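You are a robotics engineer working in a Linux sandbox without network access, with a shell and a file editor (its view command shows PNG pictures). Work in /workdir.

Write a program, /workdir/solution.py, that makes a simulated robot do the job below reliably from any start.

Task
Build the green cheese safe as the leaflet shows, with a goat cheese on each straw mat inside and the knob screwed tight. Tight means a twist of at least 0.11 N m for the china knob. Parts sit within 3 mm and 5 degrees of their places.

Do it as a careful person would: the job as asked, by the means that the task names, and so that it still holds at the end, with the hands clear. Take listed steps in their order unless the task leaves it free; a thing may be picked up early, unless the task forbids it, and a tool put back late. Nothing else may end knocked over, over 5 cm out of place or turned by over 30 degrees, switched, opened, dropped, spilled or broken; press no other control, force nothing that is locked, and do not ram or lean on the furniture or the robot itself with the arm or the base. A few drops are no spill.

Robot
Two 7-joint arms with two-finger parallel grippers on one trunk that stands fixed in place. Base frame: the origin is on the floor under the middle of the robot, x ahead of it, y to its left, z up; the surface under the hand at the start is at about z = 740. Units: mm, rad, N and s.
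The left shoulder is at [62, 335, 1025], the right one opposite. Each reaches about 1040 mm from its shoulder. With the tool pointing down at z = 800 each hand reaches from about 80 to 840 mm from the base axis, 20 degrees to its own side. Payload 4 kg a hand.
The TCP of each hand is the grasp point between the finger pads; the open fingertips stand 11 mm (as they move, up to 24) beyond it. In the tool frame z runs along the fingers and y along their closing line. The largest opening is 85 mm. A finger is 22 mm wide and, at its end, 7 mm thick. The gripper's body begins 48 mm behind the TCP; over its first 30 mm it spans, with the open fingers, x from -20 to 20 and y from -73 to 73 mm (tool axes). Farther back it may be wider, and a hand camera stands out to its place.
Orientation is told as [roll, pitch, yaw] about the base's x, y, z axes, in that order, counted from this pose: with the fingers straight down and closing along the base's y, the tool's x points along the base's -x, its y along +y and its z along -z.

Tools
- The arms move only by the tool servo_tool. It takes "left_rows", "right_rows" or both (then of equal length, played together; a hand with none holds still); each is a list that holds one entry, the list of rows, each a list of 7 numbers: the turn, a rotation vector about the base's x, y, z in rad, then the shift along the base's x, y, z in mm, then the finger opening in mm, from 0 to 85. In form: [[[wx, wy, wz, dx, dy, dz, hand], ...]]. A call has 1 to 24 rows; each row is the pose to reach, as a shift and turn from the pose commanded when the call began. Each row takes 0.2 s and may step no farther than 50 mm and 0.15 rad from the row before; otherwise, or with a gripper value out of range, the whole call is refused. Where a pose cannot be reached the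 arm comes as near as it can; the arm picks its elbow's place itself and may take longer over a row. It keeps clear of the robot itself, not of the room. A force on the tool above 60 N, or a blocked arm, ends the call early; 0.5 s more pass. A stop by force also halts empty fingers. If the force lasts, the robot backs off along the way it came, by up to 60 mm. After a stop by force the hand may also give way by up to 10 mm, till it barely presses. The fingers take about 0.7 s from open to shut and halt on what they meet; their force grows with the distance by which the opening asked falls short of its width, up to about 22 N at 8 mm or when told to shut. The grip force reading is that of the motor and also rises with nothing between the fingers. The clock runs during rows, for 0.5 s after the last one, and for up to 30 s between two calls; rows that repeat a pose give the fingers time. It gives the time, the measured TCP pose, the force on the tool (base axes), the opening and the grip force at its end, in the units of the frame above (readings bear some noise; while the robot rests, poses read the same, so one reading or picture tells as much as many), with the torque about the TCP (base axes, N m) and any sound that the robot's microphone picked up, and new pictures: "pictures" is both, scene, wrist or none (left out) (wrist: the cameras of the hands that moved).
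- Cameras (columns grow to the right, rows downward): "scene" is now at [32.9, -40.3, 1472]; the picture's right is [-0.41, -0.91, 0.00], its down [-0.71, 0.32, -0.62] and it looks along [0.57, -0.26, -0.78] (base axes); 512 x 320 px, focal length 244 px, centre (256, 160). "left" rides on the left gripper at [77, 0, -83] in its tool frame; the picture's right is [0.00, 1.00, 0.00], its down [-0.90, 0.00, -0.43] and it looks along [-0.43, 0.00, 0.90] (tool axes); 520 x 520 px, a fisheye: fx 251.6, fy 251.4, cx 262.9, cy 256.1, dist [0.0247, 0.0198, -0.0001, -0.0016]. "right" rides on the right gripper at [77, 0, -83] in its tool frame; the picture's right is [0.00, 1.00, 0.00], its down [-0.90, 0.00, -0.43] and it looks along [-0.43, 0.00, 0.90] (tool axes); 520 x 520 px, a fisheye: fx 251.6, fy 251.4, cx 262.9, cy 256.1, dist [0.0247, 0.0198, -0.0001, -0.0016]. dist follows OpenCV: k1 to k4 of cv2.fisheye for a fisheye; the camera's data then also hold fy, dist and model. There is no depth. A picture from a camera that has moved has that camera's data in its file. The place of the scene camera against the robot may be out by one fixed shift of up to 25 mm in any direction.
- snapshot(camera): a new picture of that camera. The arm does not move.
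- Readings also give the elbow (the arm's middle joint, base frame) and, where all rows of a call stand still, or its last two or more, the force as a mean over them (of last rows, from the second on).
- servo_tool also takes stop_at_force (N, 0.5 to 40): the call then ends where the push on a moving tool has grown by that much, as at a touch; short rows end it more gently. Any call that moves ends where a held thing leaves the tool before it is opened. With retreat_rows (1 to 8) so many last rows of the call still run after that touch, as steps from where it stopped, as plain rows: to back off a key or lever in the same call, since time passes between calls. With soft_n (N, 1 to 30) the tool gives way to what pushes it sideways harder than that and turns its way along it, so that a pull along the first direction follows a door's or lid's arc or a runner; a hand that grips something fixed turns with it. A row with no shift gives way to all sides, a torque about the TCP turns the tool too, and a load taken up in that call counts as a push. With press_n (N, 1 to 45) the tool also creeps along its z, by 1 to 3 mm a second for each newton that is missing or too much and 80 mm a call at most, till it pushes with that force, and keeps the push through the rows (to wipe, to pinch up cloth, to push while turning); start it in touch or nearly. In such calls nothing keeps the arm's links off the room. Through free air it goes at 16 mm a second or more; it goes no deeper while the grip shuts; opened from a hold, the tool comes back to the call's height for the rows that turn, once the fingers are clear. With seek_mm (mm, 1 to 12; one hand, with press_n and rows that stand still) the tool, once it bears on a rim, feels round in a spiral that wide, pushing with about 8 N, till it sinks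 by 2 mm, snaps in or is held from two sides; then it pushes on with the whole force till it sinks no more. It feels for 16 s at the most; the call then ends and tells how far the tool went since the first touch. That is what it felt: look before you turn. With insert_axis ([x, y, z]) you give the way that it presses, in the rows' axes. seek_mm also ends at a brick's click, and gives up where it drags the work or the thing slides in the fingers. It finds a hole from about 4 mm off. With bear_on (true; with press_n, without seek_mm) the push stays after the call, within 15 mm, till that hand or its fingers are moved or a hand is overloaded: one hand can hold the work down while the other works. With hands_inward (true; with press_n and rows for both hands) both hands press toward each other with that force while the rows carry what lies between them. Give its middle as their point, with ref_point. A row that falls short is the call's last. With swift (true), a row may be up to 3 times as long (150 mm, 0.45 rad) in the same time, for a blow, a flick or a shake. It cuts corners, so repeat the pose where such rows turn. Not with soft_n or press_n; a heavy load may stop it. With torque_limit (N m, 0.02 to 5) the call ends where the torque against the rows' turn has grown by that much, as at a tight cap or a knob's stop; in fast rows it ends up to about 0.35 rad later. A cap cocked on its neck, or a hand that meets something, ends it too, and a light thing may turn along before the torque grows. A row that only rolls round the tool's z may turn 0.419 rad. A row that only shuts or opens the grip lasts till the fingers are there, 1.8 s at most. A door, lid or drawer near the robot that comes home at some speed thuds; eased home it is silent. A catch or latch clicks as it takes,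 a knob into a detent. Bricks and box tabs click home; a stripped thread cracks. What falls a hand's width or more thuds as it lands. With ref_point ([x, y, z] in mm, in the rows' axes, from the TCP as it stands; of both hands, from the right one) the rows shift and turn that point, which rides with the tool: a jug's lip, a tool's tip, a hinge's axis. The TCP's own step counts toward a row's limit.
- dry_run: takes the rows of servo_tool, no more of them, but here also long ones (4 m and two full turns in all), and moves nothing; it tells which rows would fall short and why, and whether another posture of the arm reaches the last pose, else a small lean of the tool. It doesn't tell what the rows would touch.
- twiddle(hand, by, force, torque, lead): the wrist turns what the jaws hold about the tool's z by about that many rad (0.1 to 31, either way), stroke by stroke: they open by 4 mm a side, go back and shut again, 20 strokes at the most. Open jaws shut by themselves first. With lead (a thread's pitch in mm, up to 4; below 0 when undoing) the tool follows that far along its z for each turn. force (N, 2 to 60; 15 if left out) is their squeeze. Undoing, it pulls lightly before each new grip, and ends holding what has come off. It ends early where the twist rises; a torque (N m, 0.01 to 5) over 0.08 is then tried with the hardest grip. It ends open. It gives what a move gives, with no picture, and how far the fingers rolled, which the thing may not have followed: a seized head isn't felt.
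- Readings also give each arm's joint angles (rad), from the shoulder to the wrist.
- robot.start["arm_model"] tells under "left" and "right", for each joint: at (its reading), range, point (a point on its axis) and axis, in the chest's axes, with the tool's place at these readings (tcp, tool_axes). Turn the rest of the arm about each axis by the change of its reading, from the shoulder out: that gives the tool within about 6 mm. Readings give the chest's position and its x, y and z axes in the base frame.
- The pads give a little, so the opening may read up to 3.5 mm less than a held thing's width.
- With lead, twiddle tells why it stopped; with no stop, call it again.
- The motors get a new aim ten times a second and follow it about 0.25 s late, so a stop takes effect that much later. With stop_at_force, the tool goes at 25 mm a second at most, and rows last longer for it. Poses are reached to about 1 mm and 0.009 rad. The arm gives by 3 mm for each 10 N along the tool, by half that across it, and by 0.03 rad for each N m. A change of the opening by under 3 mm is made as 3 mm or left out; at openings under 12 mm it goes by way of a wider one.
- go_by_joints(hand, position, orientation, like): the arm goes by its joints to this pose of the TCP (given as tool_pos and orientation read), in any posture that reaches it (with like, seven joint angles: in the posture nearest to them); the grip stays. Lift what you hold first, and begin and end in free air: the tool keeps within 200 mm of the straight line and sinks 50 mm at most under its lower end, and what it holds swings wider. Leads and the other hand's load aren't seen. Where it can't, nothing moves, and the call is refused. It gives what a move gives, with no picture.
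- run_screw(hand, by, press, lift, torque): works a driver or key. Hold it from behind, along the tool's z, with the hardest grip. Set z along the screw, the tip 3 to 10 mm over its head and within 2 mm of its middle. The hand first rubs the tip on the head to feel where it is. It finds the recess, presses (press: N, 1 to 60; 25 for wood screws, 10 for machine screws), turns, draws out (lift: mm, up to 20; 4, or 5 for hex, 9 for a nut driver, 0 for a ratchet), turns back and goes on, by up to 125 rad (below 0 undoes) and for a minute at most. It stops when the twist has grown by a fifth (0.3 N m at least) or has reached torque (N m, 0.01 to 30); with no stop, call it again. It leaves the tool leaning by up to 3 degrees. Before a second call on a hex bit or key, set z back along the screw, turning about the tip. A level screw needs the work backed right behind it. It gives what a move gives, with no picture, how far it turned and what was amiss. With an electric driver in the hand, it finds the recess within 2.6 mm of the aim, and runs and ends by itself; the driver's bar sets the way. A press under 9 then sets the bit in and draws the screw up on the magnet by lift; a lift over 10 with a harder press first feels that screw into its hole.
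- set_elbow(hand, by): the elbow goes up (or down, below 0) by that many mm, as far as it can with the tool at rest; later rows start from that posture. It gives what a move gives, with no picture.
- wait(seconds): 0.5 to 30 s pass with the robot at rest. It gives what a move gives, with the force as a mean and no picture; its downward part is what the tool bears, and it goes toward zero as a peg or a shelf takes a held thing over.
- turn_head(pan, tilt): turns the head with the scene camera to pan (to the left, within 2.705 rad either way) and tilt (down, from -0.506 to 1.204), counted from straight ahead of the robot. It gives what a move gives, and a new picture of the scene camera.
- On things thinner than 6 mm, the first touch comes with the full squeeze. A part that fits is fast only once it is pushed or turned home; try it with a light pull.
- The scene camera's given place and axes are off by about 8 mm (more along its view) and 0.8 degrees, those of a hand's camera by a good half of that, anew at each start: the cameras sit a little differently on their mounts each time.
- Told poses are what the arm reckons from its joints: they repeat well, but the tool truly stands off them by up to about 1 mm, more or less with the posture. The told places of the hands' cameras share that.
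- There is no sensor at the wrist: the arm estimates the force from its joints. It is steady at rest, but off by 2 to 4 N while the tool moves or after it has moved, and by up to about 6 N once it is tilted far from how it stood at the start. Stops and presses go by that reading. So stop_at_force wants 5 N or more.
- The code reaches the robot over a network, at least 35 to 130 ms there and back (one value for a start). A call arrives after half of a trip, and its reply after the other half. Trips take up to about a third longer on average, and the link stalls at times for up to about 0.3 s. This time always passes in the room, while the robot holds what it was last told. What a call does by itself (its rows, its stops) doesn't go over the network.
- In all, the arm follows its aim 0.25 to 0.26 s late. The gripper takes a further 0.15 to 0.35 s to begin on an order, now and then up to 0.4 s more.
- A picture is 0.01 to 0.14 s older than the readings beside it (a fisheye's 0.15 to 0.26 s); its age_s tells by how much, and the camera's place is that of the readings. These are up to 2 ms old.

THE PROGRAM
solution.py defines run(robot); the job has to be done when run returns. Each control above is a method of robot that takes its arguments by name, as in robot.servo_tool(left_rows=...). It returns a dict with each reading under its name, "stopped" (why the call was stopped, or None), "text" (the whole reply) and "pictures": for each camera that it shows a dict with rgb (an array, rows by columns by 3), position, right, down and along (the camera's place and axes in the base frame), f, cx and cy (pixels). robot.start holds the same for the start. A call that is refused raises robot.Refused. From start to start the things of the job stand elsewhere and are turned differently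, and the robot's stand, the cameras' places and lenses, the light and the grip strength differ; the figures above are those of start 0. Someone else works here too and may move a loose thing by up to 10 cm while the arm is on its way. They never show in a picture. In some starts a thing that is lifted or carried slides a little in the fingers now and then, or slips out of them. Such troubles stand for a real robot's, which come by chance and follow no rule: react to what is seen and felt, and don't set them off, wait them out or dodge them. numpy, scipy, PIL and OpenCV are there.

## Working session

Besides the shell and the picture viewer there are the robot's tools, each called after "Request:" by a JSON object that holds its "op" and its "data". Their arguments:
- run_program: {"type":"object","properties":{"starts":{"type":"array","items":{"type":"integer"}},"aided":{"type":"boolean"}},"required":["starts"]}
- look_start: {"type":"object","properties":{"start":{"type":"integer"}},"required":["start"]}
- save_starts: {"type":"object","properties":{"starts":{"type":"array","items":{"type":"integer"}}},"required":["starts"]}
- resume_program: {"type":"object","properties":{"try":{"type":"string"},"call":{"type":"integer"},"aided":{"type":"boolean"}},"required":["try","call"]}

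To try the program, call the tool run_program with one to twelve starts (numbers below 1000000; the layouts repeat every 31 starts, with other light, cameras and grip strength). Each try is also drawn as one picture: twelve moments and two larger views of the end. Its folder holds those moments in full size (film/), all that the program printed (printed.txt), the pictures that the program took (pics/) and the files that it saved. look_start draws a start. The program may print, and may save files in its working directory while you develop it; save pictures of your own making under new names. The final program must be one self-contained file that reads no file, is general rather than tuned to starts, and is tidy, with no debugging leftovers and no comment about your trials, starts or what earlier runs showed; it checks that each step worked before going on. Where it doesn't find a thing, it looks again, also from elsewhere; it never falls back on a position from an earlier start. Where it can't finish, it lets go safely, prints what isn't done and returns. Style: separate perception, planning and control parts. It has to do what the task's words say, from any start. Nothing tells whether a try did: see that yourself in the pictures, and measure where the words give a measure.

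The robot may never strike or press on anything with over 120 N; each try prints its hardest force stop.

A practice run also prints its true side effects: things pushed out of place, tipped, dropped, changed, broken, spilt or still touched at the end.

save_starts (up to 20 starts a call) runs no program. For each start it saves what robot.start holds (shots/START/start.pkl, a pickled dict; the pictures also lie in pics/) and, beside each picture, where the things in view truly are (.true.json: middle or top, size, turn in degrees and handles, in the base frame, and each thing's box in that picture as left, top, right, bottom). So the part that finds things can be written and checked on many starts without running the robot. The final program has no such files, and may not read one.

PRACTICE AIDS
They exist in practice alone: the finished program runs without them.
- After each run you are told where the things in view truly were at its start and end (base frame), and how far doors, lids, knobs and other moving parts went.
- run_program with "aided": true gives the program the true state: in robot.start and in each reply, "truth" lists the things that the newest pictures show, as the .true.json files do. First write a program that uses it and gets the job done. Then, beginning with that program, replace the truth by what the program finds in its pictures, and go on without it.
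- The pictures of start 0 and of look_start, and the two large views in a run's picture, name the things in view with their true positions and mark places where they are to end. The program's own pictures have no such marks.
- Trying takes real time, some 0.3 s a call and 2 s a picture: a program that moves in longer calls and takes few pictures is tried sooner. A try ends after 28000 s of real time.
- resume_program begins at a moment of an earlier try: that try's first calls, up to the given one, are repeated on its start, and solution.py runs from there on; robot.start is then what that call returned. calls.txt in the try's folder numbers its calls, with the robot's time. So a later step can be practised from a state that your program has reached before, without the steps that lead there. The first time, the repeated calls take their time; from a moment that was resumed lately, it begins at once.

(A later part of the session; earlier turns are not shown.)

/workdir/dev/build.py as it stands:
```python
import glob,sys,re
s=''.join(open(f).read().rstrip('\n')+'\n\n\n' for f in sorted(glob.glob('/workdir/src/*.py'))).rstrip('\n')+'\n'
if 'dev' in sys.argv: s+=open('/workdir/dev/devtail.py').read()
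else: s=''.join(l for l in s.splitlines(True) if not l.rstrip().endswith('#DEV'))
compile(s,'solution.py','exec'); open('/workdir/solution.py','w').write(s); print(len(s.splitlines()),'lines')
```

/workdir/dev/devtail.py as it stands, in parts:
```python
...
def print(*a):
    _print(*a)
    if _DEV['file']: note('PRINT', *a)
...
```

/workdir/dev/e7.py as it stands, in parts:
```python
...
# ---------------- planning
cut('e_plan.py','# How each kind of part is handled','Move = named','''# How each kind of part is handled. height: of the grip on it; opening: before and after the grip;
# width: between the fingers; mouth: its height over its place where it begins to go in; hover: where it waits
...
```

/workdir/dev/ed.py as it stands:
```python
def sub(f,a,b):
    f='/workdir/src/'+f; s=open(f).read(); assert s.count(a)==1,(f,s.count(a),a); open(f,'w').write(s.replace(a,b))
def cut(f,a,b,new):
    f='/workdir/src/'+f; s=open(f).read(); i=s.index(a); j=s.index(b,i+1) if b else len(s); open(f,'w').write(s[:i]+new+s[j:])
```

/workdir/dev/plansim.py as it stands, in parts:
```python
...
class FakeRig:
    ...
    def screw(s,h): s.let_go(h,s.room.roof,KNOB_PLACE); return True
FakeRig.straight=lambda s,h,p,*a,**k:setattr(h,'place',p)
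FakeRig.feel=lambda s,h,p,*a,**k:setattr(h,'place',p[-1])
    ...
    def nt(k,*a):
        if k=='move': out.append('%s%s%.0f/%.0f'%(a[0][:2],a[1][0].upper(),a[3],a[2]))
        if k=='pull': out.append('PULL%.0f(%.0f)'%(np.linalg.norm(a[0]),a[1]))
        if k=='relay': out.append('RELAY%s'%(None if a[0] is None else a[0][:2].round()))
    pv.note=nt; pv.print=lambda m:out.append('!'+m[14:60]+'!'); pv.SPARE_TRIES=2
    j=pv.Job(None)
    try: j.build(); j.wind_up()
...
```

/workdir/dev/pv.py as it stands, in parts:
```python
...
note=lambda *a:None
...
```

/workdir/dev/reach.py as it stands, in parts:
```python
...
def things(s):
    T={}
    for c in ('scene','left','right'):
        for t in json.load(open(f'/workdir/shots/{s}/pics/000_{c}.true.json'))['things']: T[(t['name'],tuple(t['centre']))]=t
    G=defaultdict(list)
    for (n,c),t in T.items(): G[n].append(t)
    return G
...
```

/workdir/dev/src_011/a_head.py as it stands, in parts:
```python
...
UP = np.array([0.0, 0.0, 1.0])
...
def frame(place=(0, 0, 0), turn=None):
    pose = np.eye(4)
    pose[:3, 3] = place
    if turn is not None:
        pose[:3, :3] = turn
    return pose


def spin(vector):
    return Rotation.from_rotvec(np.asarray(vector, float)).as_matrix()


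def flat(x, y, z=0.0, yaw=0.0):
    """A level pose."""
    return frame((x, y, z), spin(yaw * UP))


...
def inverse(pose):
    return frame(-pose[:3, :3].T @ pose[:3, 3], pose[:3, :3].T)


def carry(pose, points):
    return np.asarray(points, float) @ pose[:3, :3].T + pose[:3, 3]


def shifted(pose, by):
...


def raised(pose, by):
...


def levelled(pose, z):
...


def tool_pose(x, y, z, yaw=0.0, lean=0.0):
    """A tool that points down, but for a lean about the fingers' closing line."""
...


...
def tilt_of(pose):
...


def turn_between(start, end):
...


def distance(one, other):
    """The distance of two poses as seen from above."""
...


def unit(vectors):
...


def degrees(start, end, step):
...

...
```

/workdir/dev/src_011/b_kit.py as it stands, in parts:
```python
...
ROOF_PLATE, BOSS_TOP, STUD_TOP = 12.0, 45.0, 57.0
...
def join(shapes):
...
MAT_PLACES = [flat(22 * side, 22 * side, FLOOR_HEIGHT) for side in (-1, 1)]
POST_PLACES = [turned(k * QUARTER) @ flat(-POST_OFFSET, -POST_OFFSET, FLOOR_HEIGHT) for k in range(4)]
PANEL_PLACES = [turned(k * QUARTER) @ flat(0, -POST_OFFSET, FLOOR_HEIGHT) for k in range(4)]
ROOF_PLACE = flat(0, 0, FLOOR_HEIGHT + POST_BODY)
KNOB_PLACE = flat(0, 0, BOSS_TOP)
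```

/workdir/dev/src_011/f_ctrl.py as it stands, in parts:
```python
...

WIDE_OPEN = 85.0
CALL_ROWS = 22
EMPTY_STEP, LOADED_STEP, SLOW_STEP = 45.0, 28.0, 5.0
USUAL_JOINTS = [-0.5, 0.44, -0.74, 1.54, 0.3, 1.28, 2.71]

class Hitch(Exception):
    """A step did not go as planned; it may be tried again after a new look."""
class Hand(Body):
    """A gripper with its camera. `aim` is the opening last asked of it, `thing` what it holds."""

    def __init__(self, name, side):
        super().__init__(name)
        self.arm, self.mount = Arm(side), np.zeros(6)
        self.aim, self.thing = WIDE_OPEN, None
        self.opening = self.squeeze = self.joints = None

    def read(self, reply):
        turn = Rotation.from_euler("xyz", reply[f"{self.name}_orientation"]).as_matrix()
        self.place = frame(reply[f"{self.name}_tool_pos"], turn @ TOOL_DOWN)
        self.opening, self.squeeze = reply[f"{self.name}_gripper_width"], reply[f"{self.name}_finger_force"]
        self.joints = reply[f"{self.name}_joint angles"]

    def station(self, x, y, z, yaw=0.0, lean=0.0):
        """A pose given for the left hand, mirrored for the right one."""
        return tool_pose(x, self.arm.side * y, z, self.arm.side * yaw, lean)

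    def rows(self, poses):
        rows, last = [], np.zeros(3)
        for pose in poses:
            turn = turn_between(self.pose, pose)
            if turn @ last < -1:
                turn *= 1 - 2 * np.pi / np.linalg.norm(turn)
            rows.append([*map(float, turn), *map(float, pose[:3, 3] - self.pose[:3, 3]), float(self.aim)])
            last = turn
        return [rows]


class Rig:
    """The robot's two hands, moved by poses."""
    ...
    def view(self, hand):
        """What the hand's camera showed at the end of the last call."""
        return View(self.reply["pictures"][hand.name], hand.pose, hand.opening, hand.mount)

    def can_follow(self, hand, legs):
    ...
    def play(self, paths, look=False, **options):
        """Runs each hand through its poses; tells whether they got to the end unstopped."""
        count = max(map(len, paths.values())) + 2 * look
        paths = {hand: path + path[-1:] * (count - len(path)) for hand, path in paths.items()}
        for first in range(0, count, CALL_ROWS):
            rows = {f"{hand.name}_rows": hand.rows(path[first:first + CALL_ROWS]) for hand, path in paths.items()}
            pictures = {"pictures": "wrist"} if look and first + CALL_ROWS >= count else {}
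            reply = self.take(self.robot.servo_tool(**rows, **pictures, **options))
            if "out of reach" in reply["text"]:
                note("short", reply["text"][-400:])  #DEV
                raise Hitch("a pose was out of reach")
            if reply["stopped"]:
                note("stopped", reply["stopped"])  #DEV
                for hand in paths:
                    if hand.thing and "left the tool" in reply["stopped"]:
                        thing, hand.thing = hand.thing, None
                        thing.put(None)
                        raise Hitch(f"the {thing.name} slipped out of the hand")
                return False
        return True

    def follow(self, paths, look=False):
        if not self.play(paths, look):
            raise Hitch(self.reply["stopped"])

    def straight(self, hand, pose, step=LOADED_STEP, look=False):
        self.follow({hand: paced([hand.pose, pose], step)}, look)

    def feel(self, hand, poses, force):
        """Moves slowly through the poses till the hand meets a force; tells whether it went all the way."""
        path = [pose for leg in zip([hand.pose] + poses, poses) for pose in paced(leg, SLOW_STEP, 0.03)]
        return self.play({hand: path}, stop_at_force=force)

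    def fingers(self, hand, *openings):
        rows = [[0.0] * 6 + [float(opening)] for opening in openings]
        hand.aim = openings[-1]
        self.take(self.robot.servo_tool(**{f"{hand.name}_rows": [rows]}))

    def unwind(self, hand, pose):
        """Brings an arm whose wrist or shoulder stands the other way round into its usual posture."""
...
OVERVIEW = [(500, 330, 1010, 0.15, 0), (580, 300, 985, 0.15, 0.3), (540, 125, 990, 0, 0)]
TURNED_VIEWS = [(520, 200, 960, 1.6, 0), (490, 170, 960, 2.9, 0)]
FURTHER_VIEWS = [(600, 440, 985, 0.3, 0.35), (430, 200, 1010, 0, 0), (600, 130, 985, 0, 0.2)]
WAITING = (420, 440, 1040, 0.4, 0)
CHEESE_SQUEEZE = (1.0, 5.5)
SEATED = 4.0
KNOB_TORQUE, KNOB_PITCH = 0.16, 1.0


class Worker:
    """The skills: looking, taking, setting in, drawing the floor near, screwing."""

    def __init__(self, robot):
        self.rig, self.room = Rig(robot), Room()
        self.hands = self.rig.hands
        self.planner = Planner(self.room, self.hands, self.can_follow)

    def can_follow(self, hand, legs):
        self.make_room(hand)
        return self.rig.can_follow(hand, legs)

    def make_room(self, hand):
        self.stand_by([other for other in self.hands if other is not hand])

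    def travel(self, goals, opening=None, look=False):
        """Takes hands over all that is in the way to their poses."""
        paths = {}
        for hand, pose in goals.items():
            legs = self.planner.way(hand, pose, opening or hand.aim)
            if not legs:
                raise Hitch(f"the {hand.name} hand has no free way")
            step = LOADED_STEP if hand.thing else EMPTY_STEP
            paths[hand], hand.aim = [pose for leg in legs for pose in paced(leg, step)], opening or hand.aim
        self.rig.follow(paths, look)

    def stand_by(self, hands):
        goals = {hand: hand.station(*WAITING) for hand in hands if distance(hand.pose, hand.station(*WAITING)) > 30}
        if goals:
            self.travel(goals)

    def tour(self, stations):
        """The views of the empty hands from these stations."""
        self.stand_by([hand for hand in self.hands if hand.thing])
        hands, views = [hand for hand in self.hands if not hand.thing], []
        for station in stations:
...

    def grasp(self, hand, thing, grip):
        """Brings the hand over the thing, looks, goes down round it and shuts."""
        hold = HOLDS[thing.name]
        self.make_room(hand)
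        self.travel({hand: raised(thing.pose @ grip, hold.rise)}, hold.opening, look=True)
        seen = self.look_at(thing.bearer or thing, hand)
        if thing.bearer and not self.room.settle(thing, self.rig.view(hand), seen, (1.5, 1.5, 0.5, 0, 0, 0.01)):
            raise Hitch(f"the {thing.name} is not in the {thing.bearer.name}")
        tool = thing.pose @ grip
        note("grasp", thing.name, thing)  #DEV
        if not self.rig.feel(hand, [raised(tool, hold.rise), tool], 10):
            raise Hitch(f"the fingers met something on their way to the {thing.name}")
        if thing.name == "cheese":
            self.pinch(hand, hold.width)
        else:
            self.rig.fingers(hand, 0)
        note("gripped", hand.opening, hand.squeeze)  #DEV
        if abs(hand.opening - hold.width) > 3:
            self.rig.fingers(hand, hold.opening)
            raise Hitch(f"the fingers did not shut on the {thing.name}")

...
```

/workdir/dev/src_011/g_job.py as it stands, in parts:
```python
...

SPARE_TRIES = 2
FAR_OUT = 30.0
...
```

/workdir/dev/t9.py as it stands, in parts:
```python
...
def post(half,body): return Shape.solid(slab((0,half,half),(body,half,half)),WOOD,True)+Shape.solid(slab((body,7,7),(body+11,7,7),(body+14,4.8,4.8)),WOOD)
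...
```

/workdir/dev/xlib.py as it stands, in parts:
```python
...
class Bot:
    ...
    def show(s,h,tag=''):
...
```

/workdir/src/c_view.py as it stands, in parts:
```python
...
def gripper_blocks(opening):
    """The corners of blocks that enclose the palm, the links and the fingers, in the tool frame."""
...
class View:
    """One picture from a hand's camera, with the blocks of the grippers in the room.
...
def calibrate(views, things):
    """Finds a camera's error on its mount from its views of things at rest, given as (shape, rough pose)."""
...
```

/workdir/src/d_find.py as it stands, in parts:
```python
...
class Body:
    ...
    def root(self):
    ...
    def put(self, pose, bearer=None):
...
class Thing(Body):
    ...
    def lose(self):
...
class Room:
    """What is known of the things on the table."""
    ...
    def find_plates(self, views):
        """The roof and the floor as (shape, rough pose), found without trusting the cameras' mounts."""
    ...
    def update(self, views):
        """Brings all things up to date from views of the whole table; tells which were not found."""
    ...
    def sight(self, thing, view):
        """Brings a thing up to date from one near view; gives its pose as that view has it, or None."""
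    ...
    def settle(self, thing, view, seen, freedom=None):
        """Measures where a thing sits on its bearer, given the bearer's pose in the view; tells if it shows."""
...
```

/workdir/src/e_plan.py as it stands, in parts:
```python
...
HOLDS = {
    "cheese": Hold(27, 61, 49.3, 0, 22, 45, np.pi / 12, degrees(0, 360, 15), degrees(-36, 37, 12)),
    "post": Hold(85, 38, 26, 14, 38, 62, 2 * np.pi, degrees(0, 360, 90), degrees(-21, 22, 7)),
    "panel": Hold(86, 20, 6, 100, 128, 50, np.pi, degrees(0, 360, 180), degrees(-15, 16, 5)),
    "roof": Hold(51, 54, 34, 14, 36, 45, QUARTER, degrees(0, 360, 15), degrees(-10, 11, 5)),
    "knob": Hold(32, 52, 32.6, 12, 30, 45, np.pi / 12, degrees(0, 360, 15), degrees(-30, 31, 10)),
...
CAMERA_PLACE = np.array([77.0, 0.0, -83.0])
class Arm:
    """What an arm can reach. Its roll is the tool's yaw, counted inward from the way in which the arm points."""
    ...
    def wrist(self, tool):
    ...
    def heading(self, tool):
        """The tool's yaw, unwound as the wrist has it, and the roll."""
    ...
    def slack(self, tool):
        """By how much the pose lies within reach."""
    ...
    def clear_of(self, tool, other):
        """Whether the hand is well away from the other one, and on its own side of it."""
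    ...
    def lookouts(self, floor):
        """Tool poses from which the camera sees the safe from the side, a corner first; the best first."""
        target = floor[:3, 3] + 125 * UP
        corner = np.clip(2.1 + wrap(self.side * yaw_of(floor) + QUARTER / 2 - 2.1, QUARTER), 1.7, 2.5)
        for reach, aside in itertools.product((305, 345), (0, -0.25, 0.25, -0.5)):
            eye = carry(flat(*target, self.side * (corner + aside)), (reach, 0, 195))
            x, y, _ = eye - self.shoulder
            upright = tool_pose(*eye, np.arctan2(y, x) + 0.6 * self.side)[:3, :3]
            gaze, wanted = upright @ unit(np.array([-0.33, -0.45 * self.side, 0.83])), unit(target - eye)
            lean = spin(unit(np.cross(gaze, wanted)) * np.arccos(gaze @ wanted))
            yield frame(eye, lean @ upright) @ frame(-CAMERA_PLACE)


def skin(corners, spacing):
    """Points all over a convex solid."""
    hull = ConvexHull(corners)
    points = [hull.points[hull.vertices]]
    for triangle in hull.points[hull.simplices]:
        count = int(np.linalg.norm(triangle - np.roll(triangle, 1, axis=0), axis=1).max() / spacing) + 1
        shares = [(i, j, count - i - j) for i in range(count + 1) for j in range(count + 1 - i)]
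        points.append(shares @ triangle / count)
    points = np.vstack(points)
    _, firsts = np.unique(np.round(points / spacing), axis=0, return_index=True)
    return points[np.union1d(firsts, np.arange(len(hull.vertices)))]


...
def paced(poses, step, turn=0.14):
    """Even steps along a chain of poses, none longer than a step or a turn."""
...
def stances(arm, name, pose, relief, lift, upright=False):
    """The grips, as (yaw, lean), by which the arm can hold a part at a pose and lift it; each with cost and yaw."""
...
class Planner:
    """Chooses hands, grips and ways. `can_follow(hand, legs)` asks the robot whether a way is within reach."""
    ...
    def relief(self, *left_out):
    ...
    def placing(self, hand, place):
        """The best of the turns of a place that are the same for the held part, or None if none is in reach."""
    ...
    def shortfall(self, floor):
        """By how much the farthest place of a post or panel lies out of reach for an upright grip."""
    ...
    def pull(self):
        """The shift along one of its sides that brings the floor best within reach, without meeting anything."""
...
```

```bash
cd /workdir/dev; cat > e8.py <<'EOF'
from ed import *
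f='f_ctrl.py'
sub(f,'''WIDE_OPEN = 85.0
CALL_ROWS = 22
EMPTY_STEP, LOADED_STEP, SLOW_STEP = 45.0, 28.0, 5.0
''','''WIDE_OPEN, NEARLY_SHUT = 85.0, 14.0
CALL_ROWS = 22
EMPTY_STEP, LOADED_STEP, SLOW_STEP, CREEP_STEP = 45.0, 28.0, 5.0, 1.2
''')
sub(f,'''`aim` is the opening last asked of it, `thing` what it holds."""''','''`aim` is the opening last asked of it, `thing` what it holds,
    `watched` the pose of the floor on which its camera is trained."""''')
sub(f,'self.aim, self.thing = WIDE_OPEN, None','self.aim, self.thing, self.watched = WIDE_OPEN, None, None')
sub(f,'''        return View(self.reply["pictures"][hand.name], hand.pose, hand.opening, hand.mount)
''','''        blocks = [carry(each.pose, block) for each in self.hands for block in gripper_blocks(each.opening)]
        return View(self.reply["pictures"][hand.name], blocks, hand.mount)

    def look(self, hands):
        self.follow({hand: [] for hand in hands}, look=True)
        return [self.view(hand) for hand in hands]
''')
sub(f,'''        paths = {hand: path + path[-1:] * (count - len(path)) for hand, path in paths.items()}''','''        paths = {hand: path + (path[-1:] or [hand.pose]) * (count - len(path)) for hand, path in paths.items()}''')
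cut(f,'            if "out of reach" in reply','    def follow(','''            if "out of reach" in reply["text"]:
                note("short", reply["text"][-400:])  #DEV
                self.notice_loss()
                raise Hitch("a pose was out of reach")
            if reply["stopped"]:
                note("stopped", reply["stopped"][:75])  #DEV
                self.notice_loss()
                return False
        return True

    def notice_loss(self):
        """Opens a hand from which the part is gone, lest it catch hold of something else."""
        for hand in self.hands:
            thing = hand.thing
            if thing and ("left the tool" in (self.reply["stopped"] or "")
                          or hand.opening < HOLDS[thing.name].width - 4):
                hand.thing = None
                thing.lose()
                self.fingers(hand, HOLDS[thing.name].opening)
                raise Hitch(f"the {thing.name} slipped out of the hand")

''')
sub(f,'''            reply = self.take(self.robot.servo_tool(**rows, **pictures, **options))
''','''            reply = self.take(self.robot.servo_tool(**rows, **pictures, **options))
            self.notice_loss()
''')
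sub(f,'''                self.notice_loss()
                raise Hitch("a pose''','''                raise Hitch("a pose''')
sub(f,'''                self.notice_loss()
                return False''','''                return False''')
cut(f,'    def feel(','    def fingers','''    def feel(self, hand, poses, force, step=SLOW_STEP):
        """Moves slowly through the poses till the hand meets a force; tells whether it went all the way."""
        path = [pose for leg in zip([hand.pose] + poses, poses) for pose in paced(leg, step, 0.03)]
        return self.play({hand: path}, stop_at_force=force)

    def seek(self, hand):
        """Feels round for the hole on whose rim the held part stands."""
        self.play({hand: [hand.pose] * 3}, press_n=11, seek_mm=4, insert_axis=[0, 0, -1])

''')
cut(f,'CHEESE_SQUEEZE = ',None,'''CHEESE_SQUEEZE = (1.0, 5.5)
SEATED, IN_PLACE, KNOB_ON_STUD = 2.0, 2.2, 10.0
INSERT_LOOKS = 12
KNOB_TORQUE, KNOB_PITCH = 0.16, 1.0


def in_place(pose, place):
    return distance(pose, place) < IN_PLACE and abs(pose[2, 3] - place[2, 3]) < IN_PLACE


class Worker:
    """The skills: looking, taking, setting in, drawing the floor near, screwing."""

    def __init__(self, robot):
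        self.rig, self.room = Rig(robot), Room()
        self.hands = self.rig.hands
        self.planner = Planner(self.room, self.hands, self.can_follow)

    def other(self, hand):
        return self.hands[1 - self.hands.index(hand)]

    def way(self, hand, pose, opening=None):
        legs = self.planner.way(hand, pose, opening or hand.aim)
        if not legs:
            raise Hitch(f"the {hand.name} hand has no free way")
        return legs

    def travel(self, ways, opening=None, look=False):
        """Takes hands along their ways."""
        paths = {}
        for hand, legs in ways.items():
            paths[hand] = [pose for leg in legs for pose in paced(leg, LOADED_STEP if hand.thing else EMPTY_STEP)]
            hand.aim, hand.watched = opening or hand.aim, None
        self.rig.follow(paths, look)

    def stand_by(self, hands):
        ways = {hand: self.way(hand, hand.station(*WAITING))
                for hand in hands if distance(hand.pose, hand.station(*WAITING)) > 30}
        if ways:
            self.travel(ways)

    def make_room(self, hand, legs):
        """Sends the other hand aside, unless it is watching and clear of this way."""
        other = self.other(hand)
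        if other.watched is None or not all(hand.arm.clear_of(pose, other.pose) for leg in legs for pose in leg):
            self.stand_by([other])

    def can_follow(self, hand, legs):
        self.make_room(hand, legs)
        return self.rig.can_follow(hand, legs)

    def go(self, hand, pose, opening=None, look=False):
        legs = self.way(hand, pose, opening)
        self.make_room(hand, legs)
        self.travel({hand: legs}, opening, look)

    def watch(self, hand):
        """Brings the other hand to where it sees the safe from the side."""
        watcher, floor = self.other(hand), self.room.floor.pose
        if watcher.watched is None or distance(watcher.watched, floor) > 25:
            for pose in watcher.arm.lookouts(floor):
                legs = watcher.arm.clear_of(pose, hand.pose) and self.planner.way(watcher, pose, NEARLY_SHUT)
                if legs and self.rig.can_follow(watcher, legs):
                    self.travel({watcher: legs}, NEARLY_SHUT)
                    watcher.watched = floor
                    return
            raise Hitch(f"the {watcher.name} hand finds no place from which to watch")

    def tour(self, stations):
        """The views of the empty hands from these stations."""
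        self.stand_by([hand for hand in self.hands if hand.thing])
        hands, views = [hand for hand in self.hands if not hand.thing], []
        for station in stations:
            ways = {hand: self.way(hand, hand.station(*station), WIDE_OPEN) for hand in hands}
            self.travel(ways, WIDE_OPEN, look=True)
            views += [self.rig.view(hand) for hand in hands]
        return views

    def survey(self, views=None):
        """Finds all things anew, looking from elsewhere too for those that don't show."""
        views = views or self.tour(OVERVIEW)
        lost = self.room.update(views)
        if lost:
            further = self.tour(FURTHER_VIEWS)
            lost = self.room.update(further + views) and self.room.update(further + self.tour(OVERVIEW))
        note("survey", [thing.name for thing in lost], self.room)  #DEV

    def get_ready(self):
        """Measures the cameras' mounts on the roof and the floor, and finds the things."""
        for hand in self.hands:
            self.rig.unwind(hand, hand.station(*WAITING))
        for stations in (OVERVIEW, OVERVIEW[::-1], FURTHER_VIEWS):
            views = self.tour(stations + TURNED_VIEWS)
            plates = self.room.find_plates(views)
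            if all([calibrate([view for view in views if view.mount is hand.mount], plates) for hand in self.hands]):
                break
        self.survey(views)

    def look_at(self, thing, view):
        """The thing's pose as the view has it."""
        seen = self.room.sight(thing, view)
        if seen is None:
            raise Hitch(f"the {thing.root.name} is not where it was")
        return seen

    def locate(self, thing, views):
        """Measures where a thing is, in the first of these near views that shows it."""
        for view in views:
            seen = self.look_at(thing.bearer or thing, view)
            if not thing.bearer or self.room.settle(thing, view, seen):
                note("located", thing)  #DEV
                return
        bearer, thing.seats = thing.bearer, thing.seats + [(thing.bearer, thing.place)]
        thing.lose()
        raise Hitch(f"the {thing.name} does not show on the {bearer.name}")

    def approach(self, hand, thing, grip):
        """Brings the open hand over a thing and looks at it."""
        hold = HOLDS[thing.name]
        self.go(hand, raised(thing.pose @ grip, hold.rise), hold.opening, look=True)
        self.locate(thing, [self.rig.view(hand)])

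    def reach_round(self, hand, thing, grip):
        tool = thing.pose @ grip
        if not self.rig.feel(hand, [raised(tool, HOLDS[thing.name].rise), tool], 10):
            raise Hitch(f"the fingers met something on their way to the {thing.name}")

    def grasp(self, hand, thing, grip):
        hold = HOLDS[thing.name]
        self.approach(hand, thing, grip)
        self.reach_round(hand, thing, grip)
        if thing.name == "cheese":
            self.pinch(hand, hold.width)
        else:
            self.rig.fingers(hand, 0)
        note("gripped", hand.opening, hand.squeeze)  #DEV
        if abs(hand.opening - hold.width) > 3:
            self.rig.fingers(hand, hold.opening)
            raise Hitch(f"the fingers did not shut on the {thing.name}")

    def pinch(self, hand, width):
        """Shuts by small steps on something soft, just so far that it is held and not dented."""
        aim = width - 1.1
        for _ in range(5):
            self.rig.fingers(hand, aim + 6.4, aim + 3.2, aim, aim, aim, aim)
            note("pinch", aim, hand.opening, hand.squeeze, self.rig.reply["stopped"])  #DEV
            if not self.rig.reply["stopped"]:
                if CHEESE_SQUEEZE[0] <= hand.squeeze <= CHEESE_SQUEEZE[1]:
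                    return
                aim += 0.5 if hand.squeeze > CHEESE_SQUEEZE[1] else -0.5
            self.rig.fingers(hand, width + 10)

    def take(self, hand, thing, grip):
        self.grasp(hand, thing, grip)
        hand.thing, thing.built, thing.seats = thing, False, [(thing.bearer, thing.place)]
        thing.put(thing.pose, hand)
        self.rig.straight(hand, raised(hand.pose, 22), 7)

    def bring(self, hand, bearer, place, look=False):
        """Carries the held part to over a place on the bearer, or on the table."""
        thing = hand.thing
        thing.seats = thing.seats[:1] + [(bearer, place)]
        over = raised(bearer.pose @ place if bearer else place, HOLDS[thing.name].hover)
        self.go(hand, over @ inverse(thing.place), look=look)

    def lay(self, hand, bearer, place):
        """Sets the held part down on the bearer, or on the table, by the hand's own view, and lets it go."""
        thing = hand.thing
        self.bring(hand, bearer, place, look=bool(bearer))
        goal = self.look_at(bearer, self.rig.view(hand)) @ place if bearer else place
        tool = levelled(goal, goal[2, 3]) @ inverse(thing.place)
        self.rig.feel(hand, [raised(tool, HOLDS[thing.name].hover), raised(tool, 0.5)], 7)
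        self.let_go(hand, bearer, place)

    def sight_held(self, hand):
        """Measures the held part against the floor with both hands' cameras."""
        for _ in range(2):
            missed = self.room.sight_held(hand.thing, self.rig.look([hand, self.other(hand)]))
            if not missed:
                return
        raise Hitch(f"the {missed.name} does not show where it should")

    def insert(self, hand, bearer, place):
        """Lowers the held part into its place, looking between the stages; begins anew where it catches."""
        thing, hold, rig = hand.thing, HOLDS[hand.thing.name], self.rig
        self.bring(hand, bearer, place)
        self.watch(hand)
        before, catches = np.inf, 0
        for _ in range(INSERT_LOOKS):
            self.sight_held(hand)
            goal = bearer.pose @ place
            tool, height = goal @ inverse(thing.place), thing.pose[2, 3] - goal[2, 3]
            misfit = distance(goal, thing.pose) + 50 * np.linalg.norm(turn_between(goal, thing.pose))
            note("insert", thing.name, (inverse(goal) @ thing.pose)[:3, 3], turn_between(goal, thing.pose), rig.reply[hand.name + "_contact_force"])  #DEV
            if height < (KNOB_ON_STUD if thing is self.room.knob else SEATED) and distance(goal, thing.pose) < 3:
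                return
            if height > hold.mouth + 3 and misfit > 5:
                rig.straight(hand, raised(tool, max(height, hold.mouth + 10)), SLOW_STEP)
            elif height > hold.mouth + 3:
                if rig.feel(hand, [raised(tool, height), raised(tool, hold.mouth + 4)], 9):
                    rig.feel(hand, [raised(tool, hold.mouth - 15.5)], 9, CREEP_STEP)
            elif height < min(hold.mouth - 6, before - 2):
                rig.feel(hand, [raised(tool, -1.5)], 11, SLOW_STEP if height > 15 else CREEP_STEP)
            else:
                catches += 1
                note("CAUGHT", thing.name, catches)  #DEV
                if catches % 3 == 2 and thing.name in ("post", "knob"):
                    rig.seek(hand)
                else:
                    rig.straight(hand, raised(hand.pose, hold.mouth + 12 - height), 8)
            before = height
        raise Hitch(f"the {thing.name} does not go in")

    def let_go(self, hand, bearer, place):
        """Opens the hand and backs it off."""
        thing, hold = hand.thing, HOLDS[hand.thing.name]
        hand.thing, thing.bearer, thing.place = None, bearer, place
        self.rig.fingers(hand, hold.opening)
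        self.rig.straight(hand, raised(hand.pose, hold.rise), 20)

    def check(self, hand, thing):
        """Measures where a part that was let go has come to rest."""
        watchers = [other for other in self.hands if other.watched is not None]
        self.locate(thing, self.rig.look(watchers + [hand]))

    def draw_near(self, post):
        """Slides the floor within reach by a post that stands in it, with the fingers closing along the pull."""
        shift, hold = self.planner.pull(), HOLDS["post"]
        note("pull", shift, self.planner.shortfall(self.room.floor.pose))  #DEV
        options = []
        for hand in self.hands:
            grips = stances(hand.arm, "post", post.pose, self.planner.relief(post), hold.rise, upright=True)
            for (yaw, _), (cost, _) in grips.items():
                grip = tool_pose(0, 0, hold.height - 10, yaw)
                tool = post.pose @ grip
                if abs(tool[:3, 1] @ shift) > 15 and hand.arm.slack(raised(shifted(tool, shift), hold.rise)) > 0:
                    options.append((cost + distance(hand.pose, tool) / 100, hand, grip))
        if options:
            _, hand, grip = min(options, key=lambda option: option[0])
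            self.stand_by([self.other(hand)])
            self.grasp(hand, post, grip)
            start = hand.pose
            self.rig.feel(hand, [shifted(start, shift + 7 * unit(shift)), shifted(start, shift + 2 * unit(shift))], 14)
            self.rig.fingers(hand, hold.opening)
            self.room.floor.put(shifted(self.room.floor.pose, (hand.pose - start)[:3, 3] * (1, 1, 0)))
            self.rig.straight(hand, raised(hand.pose, hold.rise + 10), 20)
            self.check(hand, post)
            post.built = any(in_place(post.place, place) for place in POST_PLACES)

    def screw(self, hand):
        """Turns the knob down on its stud till it sits on the roof and holds the torque; tells whether it does."""
        knob, roof, hold = self.room.knob, self.room.roof, HOLDS["knob"]
        pose, hand.thing = knob.pose, None
        knob.put(pose, roof)
        rises = 0
        for _ in range(10):
            reply = self.rig.take(self.rig.robot.twiddle(hand=hand.name, by=12.5, force=20, lead=KNOB_PITCH,
                                                         torque=KNOB_TORQUE))
            note("twiddle", reply["stopped"], reply.get("fingers rolled"), reply.get("strokes"), hand.pose[:3, 3], tilt_of(hand.pose), hand.opening)  #DEV
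            rose, hand.aim = "twist" in (reply["stopped"] or ""), hold.opening
            rises = rises + 1 if rose and (not rises or reply["fingers rolled"] < 0.5) else int(rose)
            view, = self.rig.look([hand])
            knob.place = flat(0, 0, knob.place[2, 3] - (0 if rose else 2 * KNOB_PITCH))
            self.room.settle(knob, view, self.look_at(roof, view), (0.5, 0.5, 3, 0, 0, 0))
            note("knob", knob.place[:3, 3], knob)  #DEV
            if rises >= 2:
                break
            grip = raised(roof.pose, max(BOSS_TOP, knob.place[2, 3]) + hold.height)
            self.rig.straight(hand, tool_pose(*grip[:3, 3], hand.arm.heading(hand.pose)[0]))
        self.rig.straight(hand, raised(hand.pose, hold.rise), 20)
        return rises >= 2 and knob.place[2, 3] < BOSS_TOP + 3
''')
f='g_job.py'
cut(f,'SPARE_TRIES',None,'''SPARE_TRIES = 4
FAR_OUT = 30.0


class Job:
    """The leaflet's steps, in their order."""

    def __init__(self, robot):
        self.worker = Worker(robot)
        self.room, self.planner, self.hands = self.worker.room, self.worker.planner, self.worker.hands
        self.troubles, self.pulls = (Hitch, robot.Refused), 0
        room = self.room
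        self.steps = [("lay the cheeses on the mats", room.cheeses, room.floor, MAT_PLACES),
                      ("stand the posts in the floor", room.posts, room.floor, POST_PLACES),
                      ("slide the panels between the posts", room.panels, room.floor, PANEL_PLACES),
                      ("set the roof on the posts", [room.roof], room.floor, [ROOF_PLACE]),
                      ("screw the knob tight", [room.knob], room.roof, [KNOB_PLACE])]

    def attempt(self, action, *arguments):
        """Tells whether an action went through."""
        try:
            action(*arguments)
        except self.troubles as trouble:
            print(f"Hitch: {trouble}")
            return False
        return True

    def build(self):
        if any(self.attempt(self.worker.get_ready) for _ in range(3)):
            while self.steps and self.fill(*self.steps[0][1:]):
                self.steps.pop(0)

    def fill(self, parts, bearer, places):
        """Sets a part into each place, looking round anew after a hitch; tells whether all are in."""
        sure = True
        for _ in range(len(parts) + SPARE_TRIES):
            free = [place for place in places
                    if not any(part.built and distance(part.place, place) < 5 for part in parts)]
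            if not free:
                break
            sure = ((sure or self.attempt(self.worker.survey))
                    and self.attempt(self.add, [part for part in parts if part.known and not part.built], bearer, free))
        return all(part.built for part in parts)

    def add(self, parts, bearer, free):
        """Brings one part to the farthest free place, or sees to one that is on the bearer but not yet right."""
        worker = self.worker
        if not parts or not bearer.known:
            raise Hitch(f"a part for the {bearer.name}, or the {bearer.name} itself, was not found")
        arm = min(self.hands, key=lambda hand: np.linalg.norm(hand.arm.wrist(parts[0].pose))).arm
        free = sorted(free, key=lambda place: -np.linalg.norm(arm.wrist(bearer.pose @ place)))
        astray = [part for part in parts if part.bearer is bearer]
        if astray and not any(hand.thing for hand in self.hands):
            parts, free = astray[:1], sorted(free, key=lambda place: distance(place, astray[0].place))
            if self.inspect(parts[0], free[0]):
                return
        elif self.too_far(parts[0]):
            handles = [post for post in self.room.posts if post.built]
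            if handles:
                self.pulls += 1
                return worker.draw_near(min(handles, key=lambda post: np.linalg.norm(arm.wrist(post.pose))))
            free.reverse()
        hand, place = self.fetch(parts, bearer, free[0])
        part = hand.thing
        if part.name == "cheese":
            worker.lay(hand, bearer, place)
        else:
            worker.insert(hand, bearer, place)
            if part is self.room.knob:
                part.built = worker.screw(hand)
                return
            worker.let_go(hand, bearer, place)
        worker.check(hand, part)
        part.built = in_place(part.place, place)
        note("built", part.built, (inverse(place) @ part.place)[:3, 3], part)  #DEV

    def too_far(self, part):
        """Whether the floor should be drawn nearer before this part goes in."""
        return (part.name in ("post", "panel") and self.pulls < 2 and not any(hand.thing for hand in self.hands)
                and self.room.holder.known and self.planner.shortfall(self.room.floor.pose) > FAR_OUT
                and np.linalg.norm(self.planner.pull()) > 15)

    def inspect(self, part, place):
        """Looks closely at a part on its bearer, and screws on with a knob; tells whether the part may stay."""
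        worker, knob = self.worker, part is self.room.knob
        move = self.planner.move([part], part.bearer.pose @ place, upright=knob)
        if not move:
            raise Hitch(f"no hand gets at the {part.name} on the {part.bearer.name}")
        worker.approach(move.hand, part, move.grip)
        if knob:
            worker.reach_round(move.hand, part, move.grip)
            part.built = worker.screw(move.hand)
        else:
            part.built = in_place(part.place, place)
        return knob or part.built

    def fetch(self, parts, bearer, place):
        """Gets a part into a hand that can set it in; gives that hand, and the place as turned for its grip."""
        worker, planner = self.worker, self.planner
        upright = parts[0] is self.room.knob
        for hand in self.hands:
            if hand.thing:
                goal = planner.placing(hand, bearer.pose @ place)
                if goal is None:
                    self.put_back(hand)
                    raise Hitch("a part could not be set in as it was held")
                return hand, inverse(bearer.pose) @ goal
        move = planner.move(parts, bearer.pose @ place, upright)
        if not move and parts[0].name in ("cheese", "roof", "knob"):
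            relay = planner.relay(parts[0], bearer.pose @ place, upright)
            note("relay", relay and relay.place[:3, 3])  #DEV
            if relay:
                worker.take(relay.hand, relay.thing, relay.grip)
                worker.lay(relay.hand, None, relay.place)
                worker.check(relay.hand, relay.thing)
                move = planner.move(parts, bearer.pose @ place, upright)
        if not move:
            raise Hitch(f"no grip takes a {parts[0].name} to its place")
        note("move", move.thing.name, move.hand.name, move.cost, np.degrees(np.pi - tilt_of(move.grip)), move.place[:3, 3])  #DEV
        place = inverse(bearer.pose) @ move.place
        worker.take(move.hand, move.thing, move.grip)
        return move.hand, place

    def put_back(self, hand):
        self.worker.lay(hand, *hand.thing.seats[0])

    def wind_up(self):
        """Returns what a hand still holds, and takes the hands clear."""
        for hand in self.hands:
            any(not hand.thing or self.attempt(self.put_back, hand) for _ in range(2))
        for hand in self.hands:
            self.attempt(self.worker.stand_by, [hand])


def run(robot):
    job = Job(robot)
    job.build()
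    job.wind_up()
    if job.steps:
        print("Not done: " + "; ".join(step[0] for step in job.steps) + ".")
    else:
        print("The cheese safe is built and its knob is tight.")
''')
s=open('plansim.py').read()
i=s.index('    def grasp'); j=s.index('FakeRig.straight')
s=s[:i]+'''    def locate(s,*a): pass
    def grasp(s,hand,thing,grip):
        s.approach(hand,thing,grip); hand.place=thing.pose@grip; hand.aim=HOLDS[thing.name].width
    def look_at(s,t,v): return t.pose
    def insert(s,hand,bearer,place):
        s.bring(hand,bearer,place); w=s.other(hand).watched; s.watch(hand); hand.place=bearer.pose@place@inverse(hand.thing.place)
        if s.other(hand).watched is not w: pv.note('watch',s.other(hand))
    def screw(s,h): s.let_go(h,s.room.roof,KNOB_PLACE); return True
FakeRig.view=lambda s,h:None
FakeRig.look=lambda s,h:[]
'''+s[j:]
s=s.replace("        if k=='pull'","        if k=='watch': out.append('w%.1f'%a[0].arm.heading(a[0].pose)[1])\n        if k=='pull'").replace("m[14:60]","m[7:50]").replace("j=pv.Job(None)","j=pv.Job(FakeRig(None))")
open('plansim.py','w').write(s)
EOF
python3 e8.py; python3 build.py dev; (python3 plansim.py $(seq 0 15) > /tmp/p1.txt 2>&1 & python3 plansim.py $(seq 16 30) > /tmp/p2.txt 2>&1; wait); cat /tmp/p1.txt /tmp/p2.txt | cut -c1-260
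```

```text
1796 lines
0 2s rows 503 chR0/1 chL0/0 poR0/3 w0.9 poR0/2 poR0/1 w0.5 poR0/1 paR0/4 paR0/3 paR0/4 paR0/2 roR0/1 w0.9 knR0/0 w0.9
1 2s rows 471 chL0/1 chL0/2 poR7/6 w0.1 poR0/2 poR0/0 poR0/0 paL0/3 w0.6 paR0/2 w0.1 paR0/2 paR0/2 roL0/0 w0.6 knL0/0
2 2s rows 627 chL12/7 chL24/13 poR0/2 w0.7 PULL35(33) poR0/3 w0.7 poR7/7 poR7/9 w0.3 paR0/5 paR0/3 paR0/3 paR0/2 roR5/4 w0.7 RELAY[594.  38.] knR0/6 w0.7
3 2s rows 505 chL0/1 chR0/0 poR0/3 w0.4 poR0/2 poR0/0 w-0.1 poR0/0 paR0/3 paL0/2 w0.3 paL0/2 w0.3 paR0/2 w0.4 roL0/0 w0.3 knL0/0
4 2s rows 514 chL0/1 chL0/1 poR0/4 w0.0 poR0/2 poR0/2 poR0/0 paL0/2 w0.8 paL0/3 w0.8 paL0/3 w0.8 paR0/1 w0.0 roL0/0 w0.8 knL0/0
5 3s rows 478 chL0/1 chL12/9 poR0/1 w0.1 PULL75(55) poR0/3 w0.1 poR0/2 poR0/0 paL0/3 w0.5 paR0/2 w0.1 paR0/2 paR0/2 roL0/0 w0.5 knL0/0
6 2s rows 577 chL12/7 chL12/8 poR0/5 w0.4 poR0/2 poR0/1 w0.2 poR0/1 paR0/5 paR0/3 paR0/2 paR0/3 roR0/1 w0.4 RELAY[611.  60.] knR0/6 w0.4
7 2s rows 441 chL0/1 chL24/14 poR0/4 w0.4 poR0/2 poR0/0 w0.2 poR0/0 paR0/5 paR0/4 paR0/3 paR0/2 roL0/0 w0.1 knL0/3
8 3s rows 471 chL0/1 chL12/11 poR7/6 w0.4 poR0/2 poR0/0 w0.1 poR0/0 paR0/5 paR0/2 paR0/2 paR0/2 roL0/1 w0.1 knL0/0
9 2s rows 442 chL0/1 chL0/0 poR0/2 w0.9 poR0/2 poR0/1 w0.4 poR0/1 paR0/3 paR0/3 paR0/2 paR0/2 roL0/0 w-0.0 knL0/2
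10 2s rows 470 chL0/1 chL0/0 poR0/1 w0.1 PULL125(83) poR0/4 w0.0 poR0/2 poR0/2 paR0/2 paR0/4 paR0/4 paR0/1 roL0/0 w0.7 knL0/0
11 2s rows 417 chL0/1 chL0/2 poR0/2 w0.4 poR0/3 poR0/1 poR0/1 paR0/3 paR0/1 paR0/3 paR0/1 roL0/0 w0.0 knL0/0
12 2s rows 523 chL0/2 chL0/2 poR0/3 w0.1 poR0/2 poR0/1 poR0/1 paR0/2 paR0/4 paR0/4 paR0/1 roR0/1 w0.1 RELAY[640.  24.] knR0/6 w0.1
13 2s rows 422 chL0/1 chL0/1 poR0/3 w0.7 poR0/2 poR0/0 w0.2 poR0/1 paR0/3 paR0/2 paR0/2 paR0/2 roL0/0 w0.1 knL0/0
14 2s rows 580 chR0/2 chL0/2 poR0/2 w0.1 PULL105(110) PULL60(42) poR0/5 w0.1 poR7/9 poR7/6 paR0/3 paR0/4 paR0/3 paR0/6 roL0/1 w0.3 RELAY[593.  97.] knR0/6 w0.1
15 2s rows 550 chL12/8 chL12/7 poR0/4 w0.4 poR0/3 poR0/1 w0.2 poR0/1 paR0/4 paR0/3 paR0/2 paR0/3 roR0/1 w0.4 RELAY[627.  11.] knR0/1 w0.4
16 3s rows 407 chL0/1 chL0/1 poR7/7 w0.1 poR0/2 poR0/0 poR0/0 paR0/5 paR0/3 paR0/2 paR0/2 roL0/0 w0.4 knL0/0
17 2s rows 453 chL12/7 chL12/6 poR0/2 w0.4 PULL65(54) poR0/4 w0.4 poR0/3 poR7/4 w0.1 paR0/3 paR0/2 paR0/2 paR0/2 roL0/0 w0.1 knL0/0
18 2s rows 424 chL0/1 chL0/0 poR0/3 w0.2 poR0/2 poR0/0 poR0/1 paR0/4 paR0/3 paR0/2 paR0/2 roL0/0 w0.3 knL0/0
19 2s rows 432 chL0/1 chL0/0 poR0/3 w0.7 poR0/2 poR0/0 w0.3 poR0/1 paR0/3 paR0/2 paR0/2 paR0/2 roL0/0 w-0.0 knL0/0
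20 2s rows 450 chL24/13 chL24/13 poR0/1 w0.3 PULL120(98) poR0/3 w0.3 poR0/2 poR0/1 w0.1 paR0/3 paR0/2 paR0/2 paR0/2 roL0/0 w0.2 knL0/1
21 2s rows 454 chL0/1 chR0/0 poR0/3 w0.4 poR0/2 poR0/0 w0.1 poR0/0 paR0/3 paL0/2 w0.2 paR0/2 w0.4 paR0/2 roL0/0 w0.2 knL0/0
22 3s rows 538 chL0/2 chL0/2 poR7/6 w0.5 poR0/2 poR0/0 w0.2 poR0/0 paR0/5 paR0/3 paR0/4 paR0/2 roR0/1 w0.5 RELAY[612.  95.] knR0/1 w0.5
23 2s rows 441 chL0/1 chL12/6 poR0/3 w0.5 poR0/2 poR0/0 w0.2 poR0/0 paR0/3 paR0/2 paR0/2 paR0/2 roL0/0 w0.0 knL0/0
24 2s rows 420 chL0/1 chL12/6 poR0/3 w0.7 poR0/2 poR0/0 w0.2 poR0/1 paR0/3 paR0/3 paR0/3 paR0/1 roL0/0 w0.0 knL0/0
25 2s rows 494 chL0/1 chR0/0 poR0/1 w0.3 PULL55(41) poR0/3 w0.4 poR0/2 poR0/0 w0.0 paR0/3 paL0/2 w0.2 paR0/2 w0.4 paR0/2 roL0/0 w0.2 knR0/3 w0.4
26 3s rows 517 chL12/7 chR12/7 poR7/6 w0.4 poR0/2 poR0/1 w0.2 poR0/1 paR0/6 paR0/4 paR0/3 paR0/2 roR0/1 w0.4 RELAY[498. -89.] knR0/5 w0.4
27 2s rows 548 chR0/1 chL36/20 poR0/1 w0.2 PULL110(79) poR0/3 w0.1 poR0/2 poR0/1 paR0/3 paR0/2 paR0/2 paR0/2 roL0/0 w0.5 RELAY[543. 152.] knR0/3 w0.1
28 2s rows 497 chL0/1 chL12/12 poR0/1 w0.2 PULL55(42) poR0/3 w0.3 poR0/2 poR0/2 w0.0 paR0/3 paR0/2 paR0/2 paR0/2 roL0/0 w0.3 knL0/0
29 2s rows 550 chL0/1 chL12/7 poR0/3 w0.7 poR0/2 poR0/2 w0.3 poR7/6 paR0/3 paR0/3 paR0/2 paR0/3 roL0/0 w0.0 RELAY[573.  72.] knR0/6 w0.7
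30 2s rows 494 chL0/1 chL0/2 poR0/1 w0.2 PULL85(66) poR0/3 w0.3 poR0/2 poR0/0 w0.0 paL0/3 w0.3 paR0/2 w0.3 paR0/2 paR0/2 roL0/0 w0.3 knL0/0
```

```bash
cd /workdir/dev; python3 - <<'EOF'
from ed import *
sub('e_plan.py','itertools.product((305, 345), (0,','itertools.product((325, 365), (0,')
sub('e_plan.py','(reach, 0, 195)','(reach, 0, 200)')
sub('e_plan.py','+ 0.6 * self.side','+ 0.9 * self.side')
EOF
python3 - <<'EOF'
import sys; sys.path.insert(0,'/workdir/dev')
from pv import *
for side in (1,-1):
  arm=Arm(side)
  for f in (flat(566,-163,740,0.1),flat(600,100,740,0.5),flat(520,-30,740,-0.5)):
    t=next(arm.lookouts(f)); axis=np.outer(np.linspace(0,-310,6),UP)
    g=[np.linalg.norm(carry(f@p@tool_pose(0,0,85+h),axis)[:,None]-carry(t,axis),axis=2).min() for p in POST_PLACES for h in (0,150)]
    print(side,t[:3,3],t[:3,2],'roll %.2f'%arm.heading(t)[1],'slack %.0f'%arm.slack(t),np.round(g))
EOF
(python3 plansim.py $(seq 0 7) > /tmp/p1.txt 2>&1 & python3 plansim.py $(seq 16 23) > /tmp/p2.txt 2>&1; wait); cat /tmp/p1.txt /tmp/p2.txt | cut -c1-260
```

```text
1 [ 416.57   40.13 1016.31] [ 0.38 -0.2  -0.9 ] roll 0.87 slack 297 [292. 292. 347. 346. 248. 247. 162. 161.]
1 [425.71 300.15 991.68] [ 0.24 -0.4  -0.88] roll 0.23 slack 339 [328. 328. 351. 350. 229. 229. 192. 192.]
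1 [478.07 240.74 971.89] [-0.25 -0.6  -0.76] roll 0.20 slack 193 [302. 304. 370. 371. 278. 280. 179. 182.]
-1 [ 421.75 -395.97  971.77] [ 0.    0.65 -0.76] roll 0.16 slack 247 [179. 182. 278. 280. 370. 371. 302. 304.]
-1 [ 563.44 -170.19  975.21] [-0.22  0.57 -0.79] roll 0.26 slack 126 [178. 180. 275. 277. 368. 369. 302. 304.]
-1 [ 355.4  -229.59 1004.83] [ 0.31  0.28 -0.91] roll 0.40 slack 399 [189. 187. 221. 220. 344. 343. 324. 323.]
0 3s rows 481 chR0/1 chL0/0 poR0/3 w0.9 poR0/2 poR0/1 poR0/1 paR0/4 paR0/3 paR0/4 paR0/2 roR0/1 w0.9 knR0/0 w0.9
1 2s rows 472 chL0/1 chL0/2 poR7/6 w0.1 poR0/2 poR0/0 poR0/0 paL0/3 w0.5 paR0/2 w0.1 paR0/2 paR0/2 roL0/0 w0.5 knL0/0
2 2s rows 599 chL12/7 chL24/13 poR0/2 w0.7 PULL35(33) poR0/3 w0.8 poR7/7 poR7/9 paR0/5 paR0/3 paR0/3 paR0/2 roR5/4 w0.8 RELAY[594.  38.] knR0/6 w0.8
3 2s rows 491 chL0/1 chR0/0 poR0/3 w0.2 poR0/2 poR0/0 poR0/0 paR0/3 paL0/2 w0.3 paL0/2 w0.3 paR0/2 w0.2 roL0/0 w0.3 knL0/0
4 2s rows 497 chL0/1 chL0/1 poR0/4 w0.1 poR0/2 poR0/2 poR0/0 paR0/2 paL0/3 w0.7 paL0/3 w0.7 paR0/1 w0.1 roL0/0 w0.7 knL0/0
5 3s rows 480 chL0/1 chL12/9 poR0/1 w0.2 PULL75(55) poR0/3 w0.1 poR0/2 poR0/0 paL0/3 w0.5 paR0/2 w0.1 paR0/2 paR0/2 roL0/0 w0.5 knL0/0
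6 2s rows 556 chL12/7 chL12/8 poR0/5 w0.4 poR0/2 poR0/1 poR0/1 paR0/5 paR0/3 paR0/2 paR0/3 roR0/1 w0.4 RELAY[611.  60.] knR0/6 w0.4
7 2s rows 420 chL0/1 chL24/14 poR0/4 w0.5 poR0/2 poR0/0 poR0/0 paR0/5 paR0/4 paR0/3 paR0/2 roL0/0 w0.2 knL0/3
16 3s rows 404 chL0/1 chL0/1 poR7/7 w0.2 poR0/2 poR0/0 poR0/0 paR0/5 paR0/3 paR0/2 paR0/2 roL0/0 w0.4 knL0/0
17 2s rows 434 chL12/7 chL12/6 poR0/2 w0.4 PULL65(54) poR0/4 w0.4 poR0/3 poR7/4 paR0/3 paR0/2 paR0/2 paR0/2 roL0/0 w0.2 knL0/0
18 2s rows 423 chL0/1 chL0/0 poR0/3 w0.3 poR0/2 poR0/0 poR0/1 paR0/4 paR0/3 paR0/2 paR0/2 roL0/0 w0.2 knL0/0
19 2s rows 414 chL0/1 chL0/0 poR0/3 w0.7 poR0/2 poR0/0 poR0/1 paR0/3 paR0/2 paR0/2 paR0/2 roL0/0 w0.1 knL0/0
20 2s rows 430 chL24/13 chL24/13 poR0/1 w0.4 PULL120(98) poR0/3 w0.4 poR0/2 poR0/1 paR0/3 paR0/2 paR0/2 paR0/2 roL0/0 w0.2 knL0/1
21 2s rows 439 chL0/1 chR0/0 poR0/3 w0.3 poR0/2 poR0/0 poR0/0 paR0/3 paL0/2 w0.2 paR0/2 w0.3 paR0/2 roL0/0 w0.2 knL0/0
22 3s rows 515 chL0/2 chL0/2 poR7/6 w0.6 poR0/2 poR0/0 poR0/0 paR0/5 paR0/3 paR0/4 paR0/2 roR0/1 w0.6 RELAY[612.  95.] knR0/1 w0.6
23 2s rows 424 chL0/1 chL12/6 poR0/3 w0.5 poR0/2 poR0/0 poR0/0 paR0/3 paR0/2 paR0/2 paR0/2 roL0/0 w0.1 knL0/0
```

```bash
cd /workdir/dev; python3 - <<'EOF'
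from ed import *
cut('e_plan.py','            x, y, _ = eye - self.shoulder','\n\ndef skin(','''            gaze, sight = unit(np.array([-0.33, -0.45 * self.side, 0.83])), unit(target - eye)
            aimed = spin(unit(np.cross(gaze, sight)) * np.arccos(gaze @ sight))
            tools = [frame(eye, spin(sight * turn) @ aimed) @ frame(-CAMERA_PLACE) for turn in degrees(0, 360, 5)]
            yield min(tools, key=lambda tool: abs(self.heading(tool)[1] - 0.6) + 3 * tool[2, 2])
''')
EOF
python3 - <<'EOF'
import sys; sys.path.insert(0,'/workdir/dev')
from pv import *
for side in (1,-1):
  arm=Arm(side)
  for f in (flat(566,-163,740,0.1),flat(600,100,740,0.5),flat(520,-30,740,-0.5)):
    t=next(arm.lookouts(f)); axis=np.outer(np.linspace(0,-310,6),UP)
    g=[np.linalg.norm(carry(f@p@tool_pose(0,0,85+h),axis)[:,None]-carry(t,axis),axis=2).min() for p in POST_PLACES for h in (0,150)]
    print(side,t[:3,3],t[:3,2],'roll %.2f'%arm.heading(t)[1],'slack %.0f'%arm.slack(t),np.round(g))
EOF
python3 build.py dev
```

```text
1 [ 416.68   40.03 1016.54] [ 0.38 -0.2  -0.9 ] roll 0.87 slack 297 [292. 292. 347. 346. 247. 247. 162. 161.]
1 [423.07 299.72 988.65] [ 0.22 -0.43 -0.87] roll 0.27 slack 340 [328. 329. 352. 352. 231. 231. 193. 193.]
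1 [487.65 239.45 978.27] [-0.19 -0.55 -0.82] roll 0.04 slack 197 [303. 304. 367. 367. 273. 274. 177. 179.]
-1 [ 432.02 -398.73  978.86] [ 0.05  0.57 -0.82] roll -0.01 slack 250 [177. 179. 272. 273. 366. 367. 303. 303.]
-1 [ 567.65 -169.45  978.27] [-0.19  0.55 -0.82] roll 0.19 slack 127 [177. 179. 273. 274. 367. 367. 303. 304.]
-1 [ 361.33 -226.76 1015.3 ] [ 0.38  0.19 -0.91] roll 0.42 slack 397 [184. 183. 214. 213. 337. 336. 318. 318.]
1795 lines
```

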